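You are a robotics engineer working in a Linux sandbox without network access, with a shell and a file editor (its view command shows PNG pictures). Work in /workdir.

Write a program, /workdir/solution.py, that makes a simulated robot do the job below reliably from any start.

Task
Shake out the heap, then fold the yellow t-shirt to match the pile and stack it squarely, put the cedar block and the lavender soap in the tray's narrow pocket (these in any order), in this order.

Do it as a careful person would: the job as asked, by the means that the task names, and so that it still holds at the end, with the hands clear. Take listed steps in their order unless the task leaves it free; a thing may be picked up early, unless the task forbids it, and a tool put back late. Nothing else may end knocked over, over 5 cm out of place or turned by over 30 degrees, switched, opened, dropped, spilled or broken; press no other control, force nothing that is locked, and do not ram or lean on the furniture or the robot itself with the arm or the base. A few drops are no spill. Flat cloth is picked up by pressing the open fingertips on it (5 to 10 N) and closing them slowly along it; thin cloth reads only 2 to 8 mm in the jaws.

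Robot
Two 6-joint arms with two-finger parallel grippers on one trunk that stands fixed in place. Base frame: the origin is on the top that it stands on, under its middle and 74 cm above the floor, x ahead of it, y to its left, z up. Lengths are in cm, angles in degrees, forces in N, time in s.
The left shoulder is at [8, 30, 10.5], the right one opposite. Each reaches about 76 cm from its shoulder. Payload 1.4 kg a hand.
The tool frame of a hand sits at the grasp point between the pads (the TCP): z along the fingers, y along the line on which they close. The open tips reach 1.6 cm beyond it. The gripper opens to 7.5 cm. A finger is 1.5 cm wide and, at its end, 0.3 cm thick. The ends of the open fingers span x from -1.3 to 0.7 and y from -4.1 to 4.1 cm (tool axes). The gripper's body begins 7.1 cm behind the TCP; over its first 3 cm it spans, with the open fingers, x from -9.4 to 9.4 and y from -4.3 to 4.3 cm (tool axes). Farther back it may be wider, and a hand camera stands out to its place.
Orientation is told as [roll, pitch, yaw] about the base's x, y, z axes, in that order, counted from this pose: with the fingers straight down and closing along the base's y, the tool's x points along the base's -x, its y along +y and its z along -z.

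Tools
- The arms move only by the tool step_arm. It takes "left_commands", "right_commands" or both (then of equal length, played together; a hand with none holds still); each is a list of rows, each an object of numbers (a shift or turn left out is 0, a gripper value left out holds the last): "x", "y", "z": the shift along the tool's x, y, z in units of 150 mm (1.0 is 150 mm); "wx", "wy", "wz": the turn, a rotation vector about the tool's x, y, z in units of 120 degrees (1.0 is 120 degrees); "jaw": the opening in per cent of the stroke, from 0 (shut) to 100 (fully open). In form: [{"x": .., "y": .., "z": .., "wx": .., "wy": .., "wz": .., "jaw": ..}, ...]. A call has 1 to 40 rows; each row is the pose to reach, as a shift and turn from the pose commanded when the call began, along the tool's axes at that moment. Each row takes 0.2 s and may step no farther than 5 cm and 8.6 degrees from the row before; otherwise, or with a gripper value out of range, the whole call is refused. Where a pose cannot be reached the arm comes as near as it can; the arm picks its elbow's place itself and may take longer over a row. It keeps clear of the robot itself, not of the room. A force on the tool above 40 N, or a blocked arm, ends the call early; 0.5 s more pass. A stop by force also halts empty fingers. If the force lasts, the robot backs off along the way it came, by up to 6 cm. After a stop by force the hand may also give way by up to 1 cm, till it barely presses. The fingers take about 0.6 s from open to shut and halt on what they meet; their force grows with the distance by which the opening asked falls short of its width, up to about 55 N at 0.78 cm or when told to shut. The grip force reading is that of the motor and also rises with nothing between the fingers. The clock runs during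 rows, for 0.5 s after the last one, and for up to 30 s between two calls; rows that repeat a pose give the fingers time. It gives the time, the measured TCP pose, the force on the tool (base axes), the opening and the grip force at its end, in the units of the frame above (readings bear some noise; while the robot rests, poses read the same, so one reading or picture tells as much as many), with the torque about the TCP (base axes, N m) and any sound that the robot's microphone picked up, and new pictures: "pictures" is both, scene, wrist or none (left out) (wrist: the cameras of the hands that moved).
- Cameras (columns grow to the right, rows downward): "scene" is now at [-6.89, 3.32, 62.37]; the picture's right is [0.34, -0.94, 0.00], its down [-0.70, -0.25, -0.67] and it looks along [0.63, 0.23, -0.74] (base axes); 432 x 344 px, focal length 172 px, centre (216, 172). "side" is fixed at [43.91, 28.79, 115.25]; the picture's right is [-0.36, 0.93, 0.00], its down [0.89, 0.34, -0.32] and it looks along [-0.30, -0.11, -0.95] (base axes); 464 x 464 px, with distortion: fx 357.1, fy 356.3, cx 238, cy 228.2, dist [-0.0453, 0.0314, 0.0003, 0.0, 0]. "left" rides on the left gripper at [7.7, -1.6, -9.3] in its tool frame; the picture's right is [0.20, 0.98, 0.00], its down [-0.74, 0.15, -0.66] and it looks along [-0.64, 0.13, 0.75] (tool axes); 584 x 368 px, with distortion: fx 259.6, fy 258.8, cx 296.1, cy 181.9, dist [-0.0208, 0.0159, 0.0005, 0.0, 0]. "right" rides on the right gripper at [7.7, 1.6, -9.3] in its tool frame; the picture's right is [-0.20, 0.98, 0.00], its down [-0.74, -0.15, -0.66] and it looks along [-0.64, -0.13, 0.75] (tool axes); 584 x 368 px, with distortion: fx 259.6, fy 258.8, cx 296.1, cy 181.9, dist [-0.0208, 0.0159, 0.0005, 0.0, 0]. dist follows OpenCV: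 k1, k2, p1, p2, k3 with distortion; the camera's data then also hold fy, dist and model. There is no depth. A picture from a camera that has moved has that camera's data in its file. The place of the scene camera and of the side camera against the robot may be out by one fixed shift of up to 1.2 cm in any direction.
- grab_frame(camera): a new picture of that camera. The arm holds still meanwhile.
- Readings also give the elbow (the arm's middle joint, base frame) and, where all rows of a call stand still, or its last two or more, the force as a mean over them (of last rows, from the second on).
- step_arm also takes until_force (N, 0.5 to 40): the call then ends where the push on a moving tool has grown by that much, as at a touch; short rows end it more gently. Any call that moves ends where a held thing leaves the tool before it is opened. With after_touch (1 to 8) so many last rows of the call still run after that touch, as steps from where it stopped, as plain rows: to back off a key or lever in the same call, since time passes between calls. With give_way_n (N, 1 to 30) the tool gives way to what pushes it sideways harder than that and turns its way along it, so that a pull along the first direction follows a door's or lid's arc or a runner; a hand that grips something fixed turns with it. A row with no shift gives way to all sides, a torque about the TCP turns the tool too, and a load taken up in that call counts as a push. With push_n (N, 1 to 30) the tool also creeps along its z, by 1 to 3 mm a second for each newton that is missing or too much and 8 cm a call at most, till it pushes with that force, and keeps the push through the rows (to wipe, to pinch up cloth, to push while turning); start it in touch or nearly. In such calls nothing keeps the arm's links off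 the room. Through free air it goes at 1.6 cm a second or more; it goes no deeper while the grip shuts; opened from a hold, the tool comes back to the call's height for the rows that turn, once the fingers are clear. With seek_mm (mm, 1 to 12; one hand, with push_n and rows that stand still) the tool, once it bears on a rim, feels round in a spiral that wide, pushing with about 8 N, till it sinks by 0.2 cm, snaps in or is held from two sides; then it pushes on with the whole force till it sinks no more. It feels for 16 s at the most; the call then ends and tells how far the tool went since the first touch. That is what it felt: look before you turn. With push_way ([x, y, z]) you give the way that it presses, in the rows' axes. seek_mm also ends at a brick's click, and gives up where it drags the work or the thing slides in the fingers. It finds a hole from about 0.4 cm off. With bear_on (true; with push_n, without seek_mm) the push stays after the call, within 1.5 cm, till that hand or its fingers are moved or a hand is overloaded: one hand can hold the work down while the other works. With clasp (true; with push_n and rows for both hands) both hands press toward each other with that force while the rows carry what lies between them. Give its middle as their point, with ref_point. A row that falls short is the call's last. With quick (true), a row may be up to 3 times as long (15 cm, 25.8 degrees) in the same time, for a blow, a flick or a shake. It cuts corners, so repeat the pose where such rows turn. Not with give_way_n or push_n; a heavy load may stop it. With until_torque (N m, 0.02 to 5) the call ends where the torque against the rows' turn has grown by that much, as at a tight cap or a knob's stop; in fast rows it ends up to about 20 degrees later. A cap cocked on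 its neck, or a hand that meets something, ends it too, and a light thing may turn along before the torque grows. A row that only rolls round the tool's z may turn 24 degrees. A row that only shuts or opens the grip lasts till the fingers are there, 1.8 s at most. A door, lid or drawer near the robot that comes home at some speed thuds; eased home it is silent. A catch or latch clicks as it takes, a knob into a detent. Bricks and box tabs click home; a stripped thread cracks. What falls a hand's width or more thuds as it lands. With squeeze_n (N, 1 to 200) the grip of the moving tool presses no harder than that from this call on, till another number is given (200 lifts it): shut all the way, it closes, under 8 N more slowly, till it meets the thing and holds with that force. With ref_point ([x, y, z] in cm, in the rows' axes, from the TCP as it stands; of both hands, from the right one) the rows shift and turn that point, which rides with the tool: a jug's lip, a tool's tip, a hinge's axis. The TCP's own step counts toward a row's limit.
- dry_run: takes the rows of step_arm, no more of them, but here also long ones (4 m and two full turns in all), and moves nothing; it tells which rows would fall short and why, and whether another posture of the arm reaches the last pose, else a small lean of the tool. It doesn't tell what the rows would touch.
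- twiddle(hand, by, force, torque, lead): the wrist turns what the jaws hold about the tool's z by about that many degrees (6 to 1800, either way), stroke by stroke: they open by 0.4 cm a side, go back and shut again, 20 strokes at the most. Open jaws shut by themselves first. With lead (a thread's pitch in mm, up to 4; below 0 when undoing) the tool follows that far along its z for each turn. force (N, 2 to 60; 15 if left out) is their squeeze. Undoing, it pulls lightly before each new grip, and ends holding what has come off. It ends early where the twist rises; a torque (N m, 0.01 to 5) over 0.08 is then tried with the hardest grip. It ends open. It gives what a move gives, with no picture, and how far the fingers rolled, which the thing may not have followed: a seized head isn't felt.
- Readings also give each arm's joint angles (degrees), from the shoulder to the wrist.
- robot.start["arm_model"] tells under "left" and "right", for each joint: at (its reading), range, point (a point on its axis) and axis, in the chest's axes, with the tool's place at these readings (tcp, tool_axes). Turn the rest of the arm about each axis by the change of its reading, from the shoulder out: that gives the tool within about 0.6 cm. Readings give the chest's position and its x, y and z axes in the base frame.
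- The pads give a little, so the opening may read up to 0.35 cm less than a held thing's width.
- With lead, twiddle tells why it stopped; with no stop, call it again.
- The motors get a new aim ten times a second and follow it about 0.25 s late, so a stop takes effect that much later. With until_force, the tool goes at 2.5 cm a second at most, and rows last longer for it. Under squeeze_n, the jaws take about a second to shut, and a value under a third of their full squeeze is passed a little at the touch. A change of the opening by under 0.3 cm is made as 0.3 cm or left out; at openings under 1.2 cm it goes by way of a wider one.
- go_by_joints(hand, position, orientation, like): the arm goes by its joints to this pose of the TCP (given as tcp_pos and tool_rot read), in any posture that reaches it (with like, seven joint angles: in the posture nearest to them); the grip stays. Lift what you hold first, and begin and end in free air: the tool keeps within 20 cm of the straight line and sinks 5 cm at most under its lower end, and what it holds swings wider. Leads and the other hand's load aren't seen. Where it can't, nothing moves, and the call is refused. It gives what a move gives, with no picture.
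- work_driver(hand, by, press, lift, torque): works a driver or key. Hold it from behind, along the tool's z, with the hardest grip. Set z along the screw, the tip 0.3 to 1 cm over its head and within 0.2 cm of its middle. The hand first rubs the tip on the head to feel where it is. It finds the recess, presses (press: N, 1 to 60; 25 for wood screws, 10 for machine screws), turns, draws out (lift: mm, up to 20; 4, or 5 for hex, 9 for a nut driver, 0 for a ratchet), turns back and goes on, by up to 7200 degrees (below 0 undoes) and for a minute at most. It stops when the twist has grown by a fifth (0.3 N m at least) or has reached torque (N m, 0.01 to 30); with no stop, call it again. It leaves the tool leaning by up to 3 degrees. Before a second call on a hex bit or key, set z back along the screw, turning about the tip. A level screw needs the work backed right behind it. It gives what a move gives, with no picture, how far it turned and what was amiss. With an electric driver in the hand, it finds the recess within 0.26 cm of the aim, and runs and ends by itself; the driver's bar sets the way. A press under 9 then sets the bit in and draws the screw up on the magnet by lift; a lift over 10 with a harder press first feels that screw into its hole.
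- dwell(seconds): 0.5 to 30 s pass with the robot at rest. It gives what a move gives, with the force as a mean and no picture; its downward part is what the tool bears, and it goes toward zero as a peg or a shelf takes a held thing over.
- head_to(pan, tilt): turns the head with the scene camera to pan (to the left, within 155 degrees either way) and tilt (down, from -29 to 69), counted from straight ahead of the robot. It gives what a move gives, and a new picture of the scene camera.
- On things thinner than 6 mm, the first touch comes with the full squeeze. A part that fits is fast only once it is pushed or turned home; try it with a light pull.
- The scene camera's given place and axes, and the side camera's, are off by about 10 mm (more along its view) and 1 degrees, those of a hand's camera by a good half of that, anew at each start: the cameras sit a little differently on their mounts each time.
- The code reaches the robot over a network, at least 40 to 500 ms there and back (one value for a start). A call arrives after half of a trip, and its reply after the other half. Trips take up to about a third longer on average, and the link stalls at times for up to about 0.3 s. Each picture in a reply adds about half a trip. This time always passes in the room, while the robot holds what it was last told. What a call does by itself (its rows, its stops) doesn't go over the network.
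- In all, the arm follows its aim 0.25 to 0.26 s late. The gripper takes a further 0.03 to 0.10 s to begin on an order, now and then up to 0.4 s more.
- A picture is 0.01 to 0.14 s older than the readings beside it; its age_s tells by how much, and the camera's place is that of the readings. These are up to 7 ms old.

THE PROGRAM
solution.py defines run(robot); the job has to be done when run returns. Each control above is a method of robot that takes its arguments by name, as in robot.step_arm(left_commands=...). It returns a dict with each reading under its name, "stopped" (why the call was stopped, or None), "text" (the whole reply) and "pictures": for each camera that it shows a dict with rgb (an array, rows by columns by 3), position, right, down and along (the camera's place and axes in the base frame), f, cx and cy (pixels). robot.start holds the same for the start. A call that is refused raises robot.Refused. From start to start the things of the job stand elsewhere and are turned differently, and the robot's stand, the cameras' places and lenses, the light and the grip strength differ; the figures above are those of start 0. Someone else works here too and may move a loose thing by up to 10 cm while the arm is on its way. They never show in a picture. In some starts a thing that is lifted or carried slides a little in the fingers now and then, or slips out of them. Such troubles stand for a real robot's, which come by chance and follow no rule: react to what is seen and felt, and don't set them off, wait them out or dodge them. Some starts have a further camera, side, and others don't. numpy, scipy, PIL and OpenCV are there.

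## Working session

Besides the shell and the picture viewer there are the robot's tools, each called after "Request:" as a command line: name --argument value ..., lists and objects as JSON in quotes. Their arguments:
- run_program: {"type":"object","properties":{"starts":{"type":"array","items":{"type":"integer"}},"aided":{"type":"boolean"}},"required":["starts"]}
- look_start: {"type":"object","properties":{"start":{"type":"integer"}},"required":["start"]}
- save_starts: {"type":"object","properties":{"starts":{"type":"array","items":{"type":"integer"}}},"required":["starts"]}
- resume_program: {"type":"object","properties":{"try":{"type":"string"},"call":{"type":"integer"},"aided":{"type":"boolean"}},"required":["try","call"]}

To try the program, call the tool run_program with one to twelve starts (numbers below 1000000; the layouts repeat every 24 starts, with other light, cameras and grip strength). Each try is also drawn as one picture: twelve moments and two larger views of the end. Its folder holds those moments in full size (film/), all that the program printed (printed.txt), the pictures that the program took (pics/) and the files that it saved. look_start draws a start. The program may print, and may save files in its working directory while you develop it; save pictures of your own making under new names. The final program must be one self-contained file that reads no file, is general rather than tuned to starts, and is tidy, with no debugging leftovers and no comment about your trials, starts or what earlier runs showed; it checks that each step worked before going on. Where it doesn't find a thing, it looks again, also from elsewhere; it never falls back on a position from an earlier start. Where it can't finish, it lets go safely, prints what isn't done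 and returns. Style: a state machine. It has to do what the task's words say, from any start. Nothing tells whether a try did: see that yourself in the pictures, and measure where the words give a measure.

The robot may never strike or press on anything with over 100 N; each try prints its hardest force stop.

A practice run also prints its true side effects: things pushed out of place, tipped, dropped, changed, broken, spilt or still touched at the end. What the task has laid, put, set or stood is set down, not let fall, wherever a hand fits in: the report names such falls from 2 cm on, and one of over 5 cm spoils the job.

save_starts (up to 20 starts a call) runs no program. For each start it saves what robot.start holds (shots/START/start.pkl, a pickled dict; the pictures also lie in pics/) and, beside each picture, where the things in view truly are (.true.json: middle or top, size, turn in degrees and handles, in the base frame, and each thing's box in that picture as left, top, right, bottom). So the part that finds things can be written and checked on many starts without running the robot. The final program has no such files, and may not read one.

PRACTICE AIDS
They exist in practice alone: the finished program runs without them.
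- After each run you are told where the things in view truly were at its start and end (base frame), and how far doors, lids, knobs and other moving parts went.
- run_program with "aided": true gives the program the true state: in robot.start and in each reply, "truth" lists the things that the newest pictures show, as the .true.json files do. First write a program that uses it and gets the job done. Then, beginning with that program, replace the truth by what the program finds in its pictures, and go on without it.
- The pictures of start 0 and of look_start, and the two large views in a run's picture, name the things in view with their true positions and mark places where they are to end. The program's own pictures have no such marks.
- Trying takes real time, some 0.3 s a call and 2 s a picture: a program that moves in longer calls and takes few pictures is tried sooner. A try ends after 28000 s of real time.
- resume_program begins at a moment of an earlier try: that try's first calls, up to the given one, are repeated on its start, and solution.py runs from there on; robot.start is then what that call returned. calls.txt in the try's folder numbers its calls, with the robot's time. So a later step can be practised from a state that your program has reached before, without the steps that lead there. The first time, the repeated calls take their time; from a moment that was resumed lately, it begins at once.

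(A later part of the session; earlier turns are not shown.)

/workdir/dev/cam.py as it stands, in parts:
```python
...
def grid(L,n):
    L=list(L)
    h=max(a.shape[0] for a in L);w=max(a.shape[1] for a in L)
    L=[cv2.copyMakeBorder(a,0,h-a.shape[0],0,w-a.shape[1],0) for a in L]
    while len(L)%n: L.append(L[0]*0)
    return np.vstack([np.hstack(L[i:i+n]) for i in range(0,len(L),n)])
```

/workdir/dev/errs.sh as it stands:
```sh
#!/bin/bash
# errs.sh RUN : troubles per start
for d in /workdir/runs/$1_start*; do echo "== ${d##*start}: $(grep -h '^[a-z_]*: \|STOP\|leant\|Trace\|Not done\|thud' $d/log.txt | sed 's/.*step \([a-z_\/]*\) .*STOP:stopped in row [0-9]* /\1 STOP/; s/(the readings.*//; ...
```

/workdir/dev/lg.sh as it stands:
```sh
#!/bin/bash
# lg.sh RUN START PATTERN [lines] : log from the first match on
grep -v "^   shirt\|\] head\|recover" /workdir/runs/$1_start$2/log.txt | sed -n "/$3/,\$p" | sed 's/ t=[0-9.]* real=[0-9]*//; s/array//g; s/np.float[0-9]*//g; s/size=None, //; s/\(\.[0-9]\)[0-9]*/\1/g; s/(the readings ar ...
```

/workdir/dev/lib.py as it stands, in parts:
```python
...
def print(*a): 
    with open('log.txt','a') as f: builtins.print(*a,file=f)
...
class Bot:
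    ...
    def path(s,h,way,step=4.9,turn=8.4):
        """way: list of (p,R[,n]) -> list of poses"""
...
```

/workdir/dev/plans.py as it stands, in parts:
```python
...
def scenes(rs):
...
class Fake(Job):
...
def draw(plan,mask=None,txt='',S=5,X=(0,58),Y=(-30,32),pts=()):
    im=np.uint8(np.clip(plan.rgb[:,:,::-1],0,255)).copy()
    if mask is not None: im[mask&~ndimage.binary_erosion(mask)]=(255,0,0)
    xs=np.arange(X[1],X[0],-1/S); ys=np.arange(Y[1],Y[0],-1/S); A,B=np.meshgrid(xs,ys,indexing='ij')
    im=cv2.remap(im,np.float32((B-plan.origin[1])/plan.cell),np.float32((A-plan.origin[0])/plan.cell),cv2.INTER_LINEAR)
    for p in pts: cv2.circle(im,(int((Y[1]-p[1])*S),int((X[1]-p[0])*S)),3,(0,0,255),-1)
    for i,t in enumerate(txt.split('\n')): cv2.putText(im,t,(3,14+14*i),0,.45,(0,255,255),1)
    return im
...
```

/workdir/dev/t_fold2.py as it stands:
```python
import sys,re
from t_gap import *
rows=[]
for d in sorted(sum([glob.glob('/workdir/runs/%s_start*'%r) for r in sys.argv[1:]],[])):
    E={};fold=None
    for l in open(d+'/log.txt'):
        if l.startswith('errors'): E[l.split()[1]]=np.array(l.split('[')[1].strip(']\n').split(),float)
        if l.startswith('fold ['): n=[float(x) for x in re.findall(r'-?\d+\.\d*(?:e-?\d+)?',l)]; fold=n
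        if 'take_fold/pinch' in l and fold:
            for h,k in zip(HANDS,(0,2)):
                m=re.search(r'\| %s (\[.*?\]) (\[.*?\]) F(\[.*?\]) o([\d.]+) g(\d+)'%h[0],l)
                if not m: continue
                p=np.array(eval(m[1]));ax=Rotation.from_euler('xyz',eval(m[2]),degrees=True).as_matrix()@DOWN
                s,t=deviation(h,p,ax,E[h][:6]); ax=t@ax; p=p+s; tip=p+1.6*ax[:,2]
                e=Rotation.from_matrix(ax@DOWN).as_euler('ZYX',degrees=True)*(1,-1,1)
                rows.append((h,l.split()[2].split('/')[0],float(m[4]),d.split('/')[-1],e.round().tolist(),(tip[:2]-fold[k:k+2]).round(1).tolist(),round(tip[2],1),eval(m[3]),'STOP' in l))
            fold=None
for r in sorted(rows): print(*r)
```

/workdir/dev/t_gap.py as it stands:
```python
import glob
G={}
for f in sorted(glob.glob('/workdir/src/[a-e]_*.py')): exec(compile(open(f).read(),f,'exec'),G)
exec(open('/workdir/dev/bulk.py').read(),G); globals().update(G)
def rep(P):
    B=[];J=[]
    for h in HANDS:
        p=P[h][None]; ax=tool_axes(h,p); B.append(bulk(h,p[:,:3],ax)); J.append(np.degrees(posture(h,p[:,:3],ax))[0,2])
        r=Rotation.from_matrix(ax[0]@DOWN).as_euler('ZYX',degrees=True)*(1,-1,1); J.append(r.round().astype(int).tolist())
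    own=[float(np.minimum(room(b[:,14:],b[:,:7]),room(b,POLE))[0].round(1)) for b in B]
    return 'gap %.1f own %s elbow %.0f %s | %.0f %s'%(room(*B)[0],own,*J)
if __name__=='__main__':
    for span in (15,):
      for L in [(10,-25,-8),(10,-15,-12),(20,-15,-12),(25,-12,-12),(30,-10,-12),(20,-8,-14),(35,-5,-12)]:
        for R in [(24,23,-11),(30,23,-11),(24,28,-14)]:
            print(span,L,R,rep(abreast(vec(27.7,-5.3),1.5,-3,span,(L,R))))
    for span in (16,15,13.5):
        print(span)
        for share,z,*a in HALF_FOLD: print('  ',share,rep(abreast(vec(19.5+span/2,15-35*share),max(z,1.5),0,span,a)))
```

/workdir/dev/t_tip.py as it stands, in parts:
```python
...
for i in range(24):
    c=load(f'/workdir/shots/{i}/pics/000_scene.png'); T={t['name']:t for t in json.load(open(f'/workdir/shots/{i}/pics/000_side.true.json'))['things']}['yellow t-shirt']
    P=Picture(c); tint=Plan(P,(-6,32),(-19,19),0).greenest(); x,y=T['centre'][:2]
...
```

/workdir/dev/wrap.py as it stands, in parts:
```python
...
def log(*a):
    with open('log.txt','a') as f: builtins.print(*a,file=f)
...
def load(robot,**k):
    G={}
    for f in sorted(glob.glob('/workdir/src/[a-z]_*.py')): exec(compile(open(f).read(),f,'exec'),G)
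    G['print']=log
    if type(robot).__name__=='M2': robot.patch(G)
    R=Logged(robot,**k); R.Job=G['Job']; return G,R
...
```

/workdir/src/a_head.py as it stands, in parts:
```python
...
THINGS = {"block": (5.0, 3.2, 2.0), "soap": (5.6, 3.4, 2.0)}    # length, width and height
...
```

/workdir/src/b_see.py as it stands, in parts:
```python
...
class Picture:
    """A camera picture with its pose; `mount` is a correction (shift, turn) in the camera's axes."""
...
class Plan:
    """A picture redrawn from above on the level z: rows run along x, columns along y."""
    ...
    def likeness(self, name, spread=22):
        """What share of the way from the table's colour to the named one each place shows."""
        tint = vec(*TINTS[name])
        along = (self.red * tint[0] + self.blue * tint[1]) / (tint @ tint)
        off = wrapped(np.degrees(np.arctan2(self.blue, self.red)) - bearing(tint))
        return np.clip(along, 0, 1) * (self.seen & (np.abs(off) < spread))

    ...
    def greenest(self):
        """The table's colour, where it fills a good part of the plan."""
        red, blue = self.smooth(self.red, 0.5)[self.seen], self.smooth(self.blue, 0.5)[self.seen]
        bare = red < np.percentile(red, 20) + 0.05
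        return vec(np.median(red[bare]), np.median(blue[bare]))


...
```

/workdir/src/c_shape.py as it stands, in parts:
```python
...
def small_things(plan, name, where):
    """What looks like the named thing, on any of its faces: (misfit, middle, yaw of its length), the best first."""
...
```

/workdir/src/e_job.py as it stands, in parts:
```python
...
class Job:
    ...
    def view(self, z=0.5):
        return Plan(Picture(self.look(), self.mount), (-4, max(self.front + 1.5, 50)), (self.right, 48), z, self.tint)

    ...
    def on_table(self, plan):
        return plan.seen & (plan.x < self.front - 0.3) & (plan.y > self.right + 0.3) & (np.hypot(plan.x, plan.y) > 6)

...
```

```bash
cd /workdir/dev; ./errs.sh 044; rm -f ../out/a.png; python3 final.py 044 386 388 392 396 399 401 427 418 421 422 424 426 | cut -c1-70; python3 t_fold2.py 044 | awk '{print $1,$2,$3,substr($4,10)}' | awk '{k=$1" "$2; a[k]=a[k]" "$4":"$3} END{for(k in a)print k,a[k]}'
```

```text
== 386: 4 clear_area: the soap is not in view|stow: the fingers missed the block|4 hand_over: the soap is not in view|Not done: the shirt is not in its place.|Not done: the soap is not in its place.|
== 388: 
== 392: 
== 396: draw_in: the fingers caught too little cloth|
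== 399: 
== 401: 2 stack: the fingers caught too little cloth|stow: the block did not go into the pocket|
== 418: hand_over: the fingers missed the block|
== 421: clear_area: the fingers missed the block|
== 422: clear_area: the fingers missed the block|draw_up: the fingers caught too little cloth|2 stack: the fingers caught too little cloth|
== 424: clear_area: the fingers missed the soap|
== 426: clear_area: the fingers missed the block|
== 427: 
386  tray [14.9 63.6] -0.5 was [15.5, 63.0] 0.0
388 collar-1.6 fold+1.2 R+0.2 L+0.7 22.5x19.8 f0.91 tray [24.3 57.7] -
392 collar-0.6 fold-0.1 R-0.2 L-0.0 22.2x18.7 f0.92 tray [28.3 52. ] -
396 collar-0.9 fold+1.3 R+0.3 L-0.0 23.3x19.2 f0.91 tray [30.1 44.5] -
399 collar-1.1 fold+2.8 R-1.6 L+2.2 24.6x19.5 f0.80 tray [26.  59.1] -
401 collar+0.4 fold+1.4 R-0.3 L+2.0 24.7x20.6 f0.80 tray [27.5 65. ] -
427 collar-1.4 fold+0.6 R-0.4 L+0.4 22.1x18.9 f0.89 tray [17.5 62.1] -
418 collar+0.3 fold+1.0 R-0.5 L-0.2 24.2x18.3 f0.87 tray [27.2 59. ] -
421 collar+0.7 fold+2.2 R+0.3 L+1.4 25.8x20.6 f0.81 tray [31.4 52.3] -
422 collar+1.0 fold+0.2 R+0.8 L+1.6 24.1x21.3 f0.84 tray [28.5 54.1] -
424 collar-0.7 fold+1.7 R-0.5 L+0.9 23.9x19.2 f0.82 tray [23.5 59.5] -
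426 collar+0.4 fold+0.1 R-0.5 L+0.1 23.4x18.5 f0.92 tray [26.5 58.1] -
left draw_up  422:0.22 422:0.4 418:0.41 401:0.48 392:0.56 388:0.62 396:0.62 399:0.62 426:0.64 424:0.74 421:0.76 427:0.89
right stack  401:0.27 401:0.34 424:0.37 422:0.43 422:0.43 392:0.44 396:0.44 399:0.46 422:0.47 418:0.48 426:0.49 388:0.51 427:0.53 421:0.56 401:4.08
left stack  422:0.22 401:0.24 422:0.25 401:0.27 418:0.43 422:0.5 392:0.56 396:0.57 426:0.58 399:0.64 388:0.7 424:0.71 427:0.73 421:0.85 401:4.05
right draw_up  418:0.49 426:0.49 421:0.5 422:0.5 396:0.52 399:0.53 424:0.53 388:0.54 401:0.54 422:0.54 392:0.56 427:0.56
```

View /workdir/out/a.png

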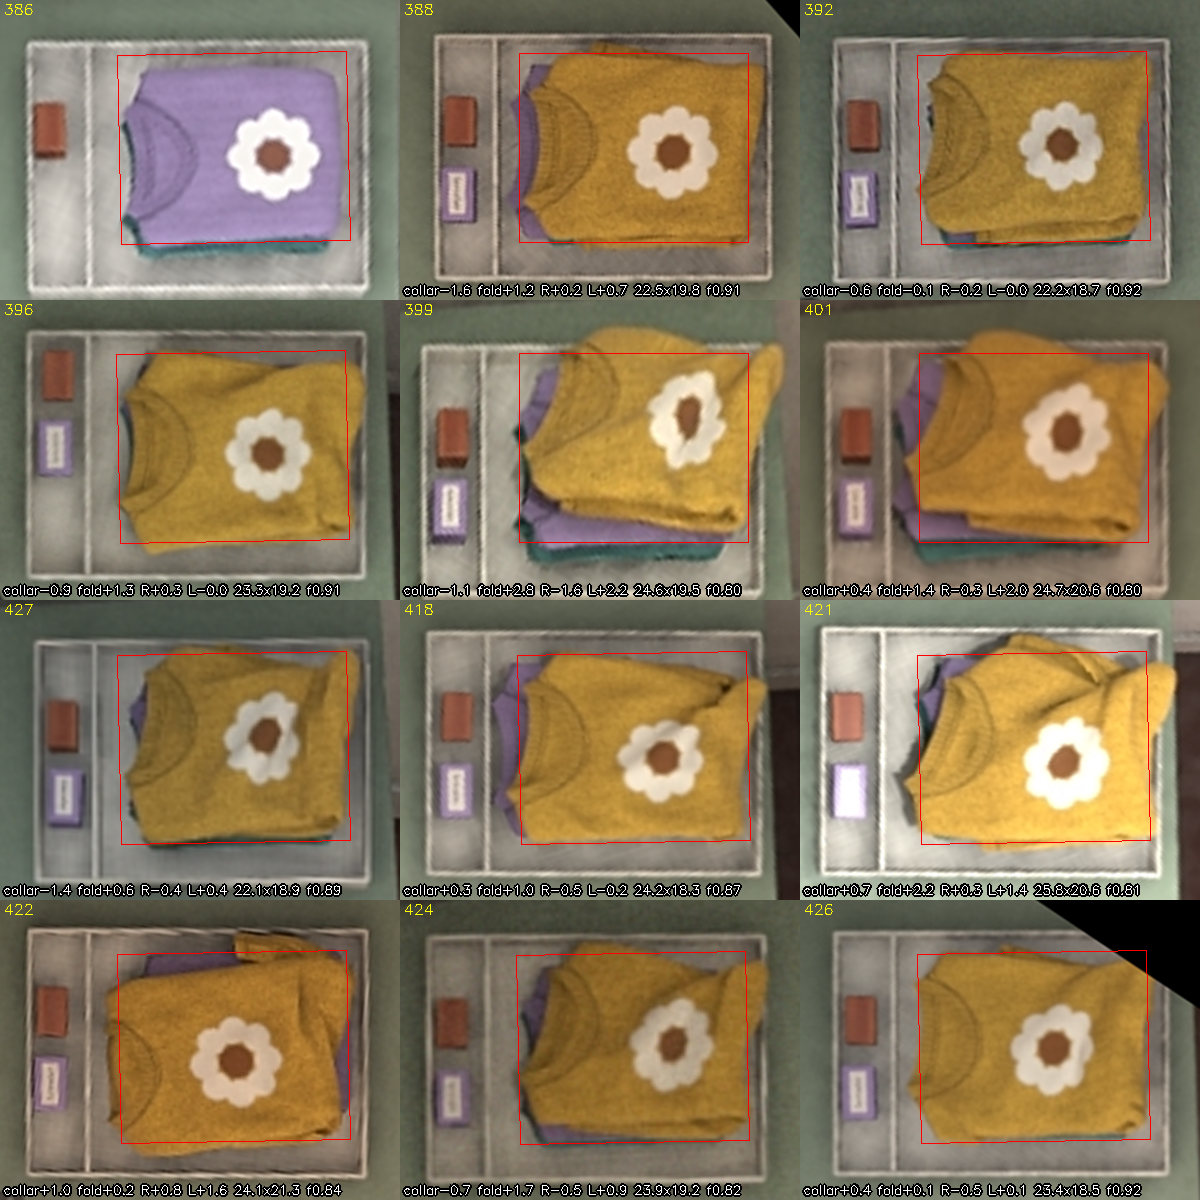

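```bash
cd /workdir/dev; cat > timeline.py <<'EOF'
import sys,re
for rs in sys.argv[1:]:
    last=None;t0=r0=0;out=[]
    for l in open('/workdir/runs/'+rs.replace('_','_start')+'/log.txt'):
        m=re.match(r'\[\d+\] \w+ (\w+)\S* t=([\d.]+) real=(\d+)',l)
        if not m: continue
        if last and m[1]!=last: out.append('%s %.0f/%.0f'%(last,t-t0,r-r0)); t0,r0=t,r
        last,t,r=m[1],float(m[2]),float(m[3])
    print(rs,'; '.join(out),t,r)
EOF
python3 timeline.py 044_388 044_392 041_363; cat > /tmp/t.py <<'EOF'
import sys; sys.path.insert(0,'/workdir/dev'); sys.argv=['x']
from plans import *
j=Fake('044_386'); S,_=scenes('044_386'); j.pic=load(S[2]); print(S[2],j.front,j.right,j.tint)
plan=j.view(1.0)
for n in THINGS: print(n,small_things(plan,n,j.on_table(plan)))
like=plan.likeness('soap',20)
w=(np.abs(plan.x-13.6)<1.2)&(np.abs(plan.y+18.6)<1.2); print(plan.red[w].mean(),plan.blue[w].mean(),plan.light[w].mean(),np.median(plan.light[plan.seen]))
cv2.imwrite('/workdir/out/a.png',grid([draw(plan,like>.5,'',10,(4,34),(-34,-4)),cv2.resize(j.pic['rgb'][:,:,::-1],None,fx=1.5,fy=1.5)],2))
EOF
rm -f ../out/a.png; python3 /tmp/t.py
```

```text
044_388 survey 4/5; gauge_arms 26/39; clear_area 30/42; take_right_sleeve 8/58; take_left_sleeve 7/96; shake_out 12/135; take_hem 7/61; spread 9/96; fold_near 8/65; draw_in 21/181; fold_far 13/129; draw_out 9/112; fold_half 32/466; fetch_tray 22/42; draw_up 23/336; shift_tray 15/200; stack 23/461; return_tray 26/169; hand_over 17/26; stow 26/42; hand_over 15/22; stow 26/40 383.2 2828.0
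044_392 survey 4/5; gauge_arms 26/42; clear_area 29/41; take_right_sleeve 8/42; take_left_sleeve 7/101; shake_out 11/171; take_hem 13/138; spread 9/107; fold_near 8/72; draw_in 16/160; fold_far 13/153; draw_out 16/252; fold_half 26/337; fetch_tray 22/41; draw_up 22/345; shift_tray 15/88; stack 17/359; return_tray 25/94; hand_over 16/30; stow 27/50; hand_over 15/25; stow 26/44 373.8 2703.0
041_363 survey 5/6; gauge_arms 26/38; clear_area 27/41; take_right_sleeve 6/55; take_left_sleeve 6/84; shake_out 11/183; take_hem 7/81; spread 9/140; fold_near 8/95; draw_in 11/118; fold_far 14/143; draw_out 10/108; fold_half 21/256; fetch_tray 23/38; draw_up 17/180; shift_tray 15/98; stack 17/282; return_tray 27/96; hand_over 15/22; stow 26/44; hand_over 13/19; stow 24/40 341.2 2173.0
/workdir/runs/044_start386/pics/011_scene.png 36.955860048049004 -36.9642489616629 [-0.06488372 -0.11269151]
block [(np.float64(1.02226492462139), array([ 23.25031094, -14.50902478]), 88)]
soap []
0.07467197209596634 0.12504457890987397 5.543198 5.3282785
```

View /workdir/out/a.png

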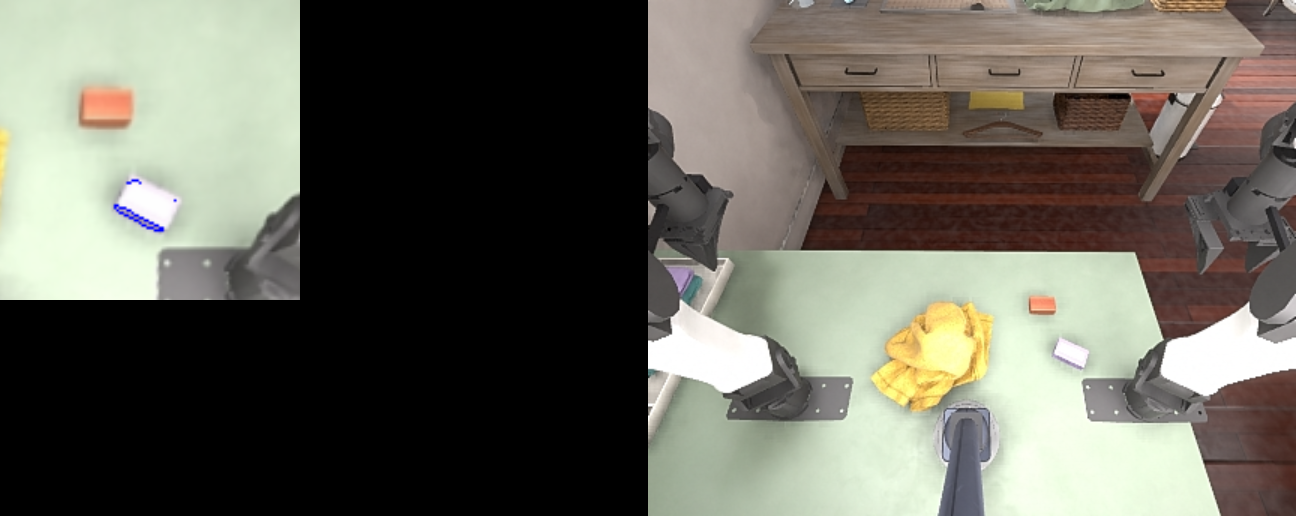

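Request:
save_starts --starts '[386,1000,1001,1002,1003,1004,1005,1006,1007,1008,1009,1010,1011,1012,1013,1014,1015,1016,1017,1018]'

```text
shots/386: start.pkl, pics/000_scene.true.json, pics/000_right.true.json, pics/000_left.true.json, pics/000_side.true.json
shots/1000: start.pkl, pics/000_scene.true.json, pics/000_right.true.json, pics/000_left.true.json, pics/000_side.true.json
shots/1001: start.pkl, pics/000_scene.true.json, pics/000_right.true.json, pics/000_left.true.json, pics/000_side.true.json
shots/1002: start.pkl, pics/000_scene.true.json, pics/000_right.true.json, pics/000_left.true.json, pics/000_side.true.json
shots/1003: start.pkl, pics/000_scene.true.json, pics/000_right.true.json, pics/000_left.true.json, pics/000_side.true.json
shots/1004: start.pkl, pics/000_scene.true.json, pics/000_right.true.json, pics/000_left.true.json, pics/000_side.true.json
shots/1005: start.pkl, pics/000_scene.true.json, pics/000_right.true.json, pics/000_left.true.json, pics/000_side.true.json
shots/1006: start.pkl, pics/000_scene.true.json, pics/000_right.true.json, pics/000_left.true.json, pics/000_side.true.json
shots/1007: start.pkl, pics/000_scene.true.json, pics/000_right.true.json, pics/000_left.true.json, pics/000_side.true.json
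shots/1008: start.pkl, pics/000_scene.true.json, pics/000_right.true.json, pics/000_left.true.json, pics/000_side.true.json
shots/1009: start.pkl, pics/000_scene.true.json, pics/000_right.true.json, pics/000_left.true.json, pics/000_side.true.json
shots/1010: start.pkl, pics/000_scene.true.json, pics/000_right.true.json, pics/000_left.true.json, pics/000_side.true.json
shots/1011: start.pkl, pics/000_scene.true.json, pics/000_right.true.json, pics/000_left.true.json, pics/000_side.true.json
shots/1012: start.pkl, pics/000_scene.true.json, pics/000_right.true.json, pics/000_left.true.json, pics/000_side.true.json
shots/1013: start.pkl, pics/000_scene.true.json, pics/000_right.true.json, pics/000_left.true.json, pics/000_side.true.json
shots/1014: start.pkl, pics/000_scene.true.json, pics/000_right.true.json, pics/000_left.true.json, pics/000_side.true.json
shots/1015: start.pkl, pics/000_scene.true.json, pics/000_right.true.json, pics/000_left.true.json, pics/000_side.true.json
shots/1016: start.pkl, pics/000_scene.true.json, pics/000_right.true.json, pics/000_left.true.json, pics/000_side.true.json
shots/1017: start.pkl, pics/000_scene.true.json, pics/000_right.true.json, pics/000_left.true.json, pics/000_side.true.json
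shots/1018: start.pkl, pics/000_scene.true.json, pics/000_right.true.json, pics/000_left.true.json, pics/000_side.true.json
```

```bash
cd /workdir/dev; rm -f ../out/a.png; S=6 X=13,43 Y=-25,11 Z=5.5 N=6 python3 states.py 044 fold_half,shift_tray,stack 388 392 399 401 418 421 424 422; python3 t_fold2.py 044 | grep "^left" | sed 's/044_start//; s/\.0,/,/g; s/ False//'
```

```text
left draw_up 0.22 422 [15, -15, -14.0] [0.2, -1.0] -0.6 [1, -1, 2]
left draw_up 0.4 422 [12, -14, -16.0] [-0.1, -1.8] -0.5 [-4, 4, 1]
left draw_up 0.41 418 [18, -20, -13.0] [-0.3, -2.0] -0.6 [-1, 1, 2]
left draw_up 0.48 401 [17, -21, -8.0] [-0.3, -0.8] -0.5 [1, -1, 4]
left draw_up 0.56 392 [18, -19, -11.0] [-0, -1.5] -0.3 [0, 0, 3]
left draw_up 0.62 388 [17, -16, -14.0] [0.1, -1.4] -0.3 [-1, 2, 2]
left draw_up 0.62 396 [14, -18, -14.0] [-0.5, -1.7] -0.3 [1, 0, 5]
left draw_up 0.62 399 [15, -20, -12.0] [-0.2, -1.6] -0.3 [2, -1, 6]
left draw_up 0.64 426 [16, -19, -12.0] [-0.2, -1.8] -0.3 [1, -1, 4]
left draw_up 0.74 424 [17, -21, -11.0] [-0.2, -1.8] -0.4 [-2, 1, 2]
left draw_up 0.76 421 [19, -19, -12.0] [-0.4, -2.1] -0.2 [1, 0, 4]
left draw_up 0.89 427 [20, -20, -11.0] [-0.1, -2.3] -0.2 [2, 1, 5]
left stack 0.22 422 [11, -15, -14.0] [0.1, -1.8] 3.7 [-2, 3, 2]
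left stack 0.24 401 [19, -22, -10.0] [0.3, -1.6] 4.0 [1, 0, 4]
left stack 0.25 422 [11, -15, -14.0] [-0.1, -1.7] 3.8 [1, 0, 3]
left stack 0.27 401 [17, -21, -11.0] [0.3, -1.8] 3.9 [3, -2, 6]
left stack 0.43 418 [15, -21, -13.0] [-0.3, -1.4] 3.8 [2, 0, 5]
left stack 0.5 422 [8, -15, -14.0] [-0.5, -2.1] 4.4 [-6, 4, 2]
left stack 0.56 392 [17, -20, -12.0] [0.5, -2.2] 4.2 [3, 1, 7]
left stack 0.57 396 [14, -18, -16.0] [0.5, -2.3] 4.4 [4, -1, 6]
left stack 0.58 426 [18, -19, -13.0] [0.5, -2.0] 4.0 [-1, 2, 4]
left stack 0.64 399 [16, -22, -12.0] [-0.2, -1.8] 4.7 [2, -1, 7]
left stack 0.7 388 [14, -16, -16.0] [0.2, -1.9] 4.4 [2, 0, 5]
left stack 0.71 424 [19, -21, -12.0] [0.6, -2.0] 4.0 [3, -1, 5]
left stack 0.73 427 [17, -21, -11.0] [-0.5, -1.9] 4.2 [5, -2, 5]
left stack 0.85 421 [17, -19, -12.0] [-0.4, -1.6] 4.1 [3, 0, 7]
left stack 4.05 401 [10, -17, -16.0] [0.4, -0.8] 11.1 [-8, 5, -4]
```

View /workdir/out/a.png

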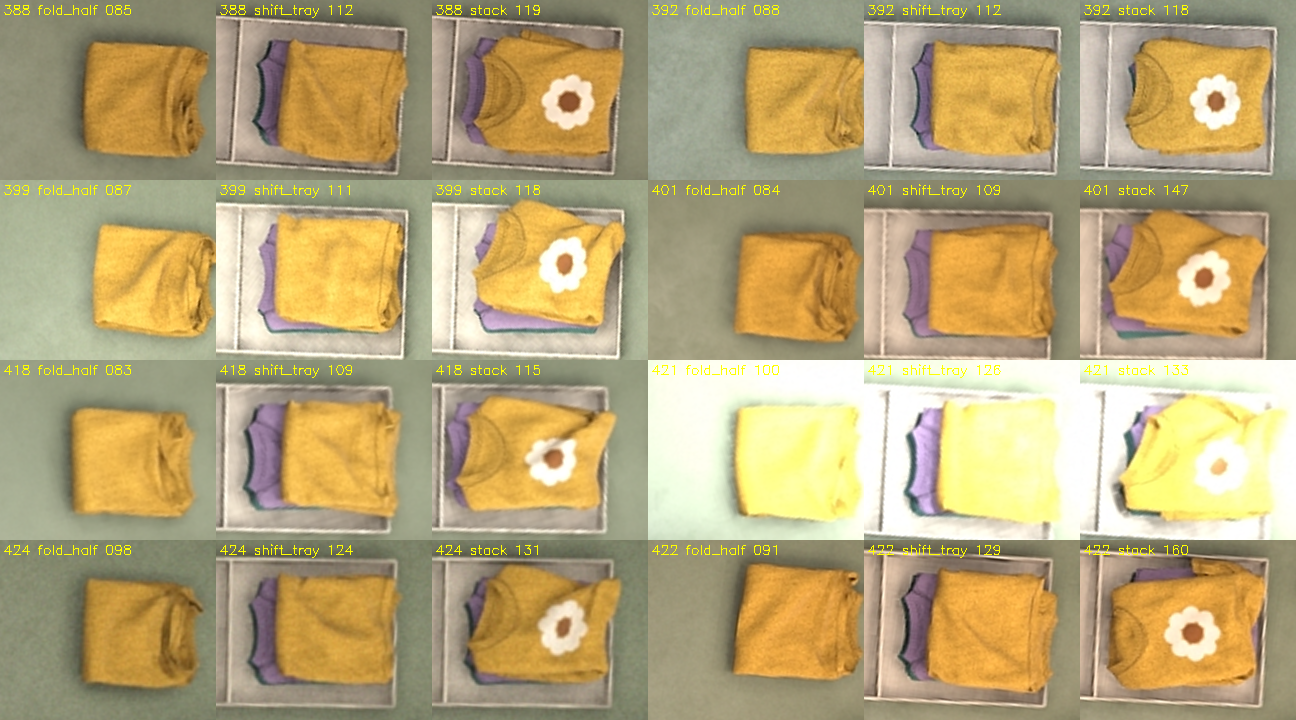

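```bash
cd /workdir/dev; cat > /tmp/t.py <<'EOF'
import sys; sys.path.insert(0,'/workdir/dev'); sys.argv=['x']
from plans import *
seen={}
for d in sorted(glob.glob('/workdir/shots/*'))+sorted(glob.glob('/workdir/runs/0[34]*_start*')):
    n=re.findall(r'\d+$',d)
    if n and os.path.exists(d+'/pics/000_scene.png'): seen.setdefault(int(n[0]),d)
R=[]
for n,d in seen.items():
    p=Plan(Picture(load(d+'/pics/000_scene.png')),(8,34),(-14,30),0); t=p.greenest()
    bare=p.seen&(np.hypot(p.red-t[0],p.blue-t[1])<0.1); g=p.rgb[bare][:,1]
    R.append((np.median(g),np.quantile(g,.95),n,d,t.round(2)))
R.sort(key=lambda r:r[0]); print(len(R),[int(r[0]) for r in R][::4]); print([(int(r[0]),int(r[1]),r[2],r[4].tolist()) for r in R[:3]+R[-6:]])
L=[]
for r in R[:2]+R[-6:]:
    im=load(r[3]+'/pics/000_scene.png')['rgb'][110:310,60:420,::-1].copy(); cv2.putText(im,str(r[2]),(3,14),0,.5,(0,255,255),1); L.append(im)
cv2.imwrite('/workdir/out/a.png',grid(L,4))
EOF
rm -f ../out/a.png; python3 /tmp/t.py
```

```text
104 [117, 128, 130, 131, 133, 134, 135, 136, 139, 140, 141, 142, 145, 146, 147, 148, 150, 152, 154, 156, 159, 161, 166, 170, 178, 186]
[(117, 128, 44, [-0.05, -0.13]), (118, 130, 50, [-0.02, -0.2]), (125, 145, 371, [-0.07, -0.15]), (182, 190, 1011, [-0.06, -0.17]), (185, 200, 20, [-0.09, -0.17]), (186, 220, 1014, [-0.05, -0.15]), (186, 198, 383, [-0.02, -0.18]), (189, 206, 27, [-0.06, -0.17]), (212, 243, 386, [-0.07, -0.12])]
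```

View /workdir/out/a.png

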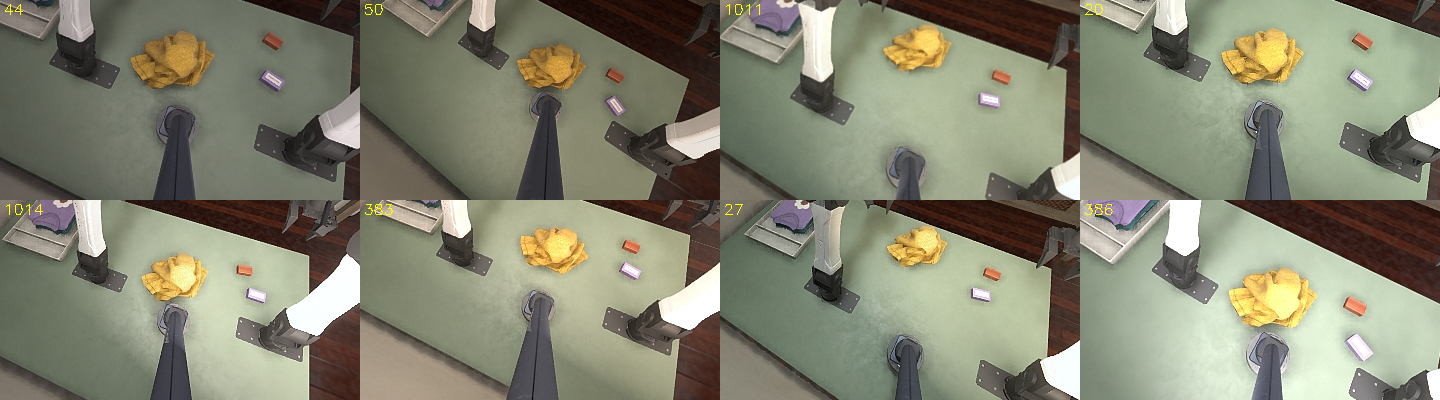

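```bash
cd /workdir/dev; W=260 ./lg.sh 044 401 "^take block" 40 | grep -A14 "^take block" | tail -32 | head -24; W=260 ./lg.sh 044 396 "^drag" 4;  W=260 ./lg.sh 041 336 "^drag" 4
```

```text
take block [ 37.2 -17. ] 106 [-74. 0. 0.]
[20] step clear_area/take | r [37.1,-16.6,2.6] [0,0,-72] F[0,0,2] o3.1 g35
[22] step clear_area/put/bring | r [40.2,-32.7,2.6] [0,-1,2] F[1,0,4] o3.0 g34
[23] step clear_area/put/let_go/aside | r [24.2,-42.6,15.0] [0,0,2] F[3,-1,1] o5.1 g0
[24] step clear_area/take | r [24.2,-42.7,15.0] [0,0,2] F[2,-1,0] o7.5 g0
take soap [ 29.4 -15. ] 106 [-74. 0. 0.]
[27] step clear_area/take | r [29.2,-14.4,2.4] [0,0,-72] F[1,1,1] o3.3 g32
[29] step clear_area/put/bring | r [30.2,-32.7,2.2] [0,-1,2] F[0,0,2] o3.3 g32
[30] step clear_area/put/let_go/aside | r [23.9,-42.7,14.5] [0,1,2] F[0,1,-2] o5.3 g0
[31] step clear_area | r [23.9,-42.7,14.6] [0,0,2] F[0,0,-1] o5.3 g0
[32] step take_right_sleeve/grip_pose | r [24.0,-42.6,14.6] [0,1,2] F[0,0,-2] o5.0 g0
[34] step take_right_sleeve/pinch | r [34.6,7.3,2.0] [6,-11,78] F[3,3,5] o0.2 g60
[35] step take_right_sleeve/carry | r [39.1,3.2,4.4] [6,-11,78] F[-5,-4,-1] o0.2 g60
tip [16.8 19.7 ] 71.5 128.8
[37] step take_left_sleeve/grip_pose | l [24.0,43.0,14.8] [0,0,-4] F[-2,0,-2] o5.0 g0
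drag {'left': ([22.9, 21.1, 0.7 , 5.6, 0. ,
 -6. ]), 'right': ([ 26.6, -16.3, 0.7 , 5.6,
 0. , 6. ])} {'left': ([18.0, 14.7 , 2.6 , 0. , 0. ,
 0. ]), 'right': ([ 18.0, -22.9, 2.6 , 0. ,
drag {'left': ([23.1, 20.6, 0.7 , 4.2, 0. ,
 -6. ]), 'right': ([ 25.9, -18.2, 0.7 , 4.2,
 0. , 6. ])} {'left': ([17.4, 14.7 , 2.6 , 0. , 0. ,
 0. ]), 'right': ([ 17.4, -24.3, 2.6 , 0. ,
```

```bash
cd /workdir; ls; wc -l src/*.py; cat src/a_head.py; cat dev/variants.py
```

```text
dev
out
pics
runs
shots
solution.py
src
start0
   45 src/a_head.py
  217 src/b_see.py
   73 src/c_shape.py
  260 src/d_move.py
  682 src/e_job.py
 1277 total
"""Shake out and fold the yellow t-shirt, stack it on the pile, then stow the block and the soap.

Lengths are in cm and angles in degrees, in the robot's base frame.
"""
import re
from collections import Counter, namedtuple
from itertools import product

import cv2
import numpy as np
from scipy import ndimage
from scipy.optimize import least_squares
from scipy.spatial.transform import Rotation, Slerp

HANDS = ("left", "right")
SIDE = {"left": 1, "right": -1}
THINGS = {"block": (5.0, 3.2, 2.0), "soap": (5.6, 3.4, 2.0)}    # length, width and height


class Trouble(Exception):
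    """A step did not give the result that the next one needs."""


def vec(*values):
    return np.array(values, float)


def unit(v):
    return np.asarray(v, float) / (np.linalg.norm(v) + 1e-9)


def bearing(v):
    return float(np.degrees(np.arctan2(v[1], v[0])))


def heading(angle):
    return vec(np.cos(np.radians(angle)), np.sin(np.radians(angle)))


def left_of(v):
    return vec(-v[1], v[0])


def wrapped(angle, period=360):
    return (angle + period / 2) % period - period / 2
VAR=[dict(), dict(bite=1.4,gap1=4.6)]
```

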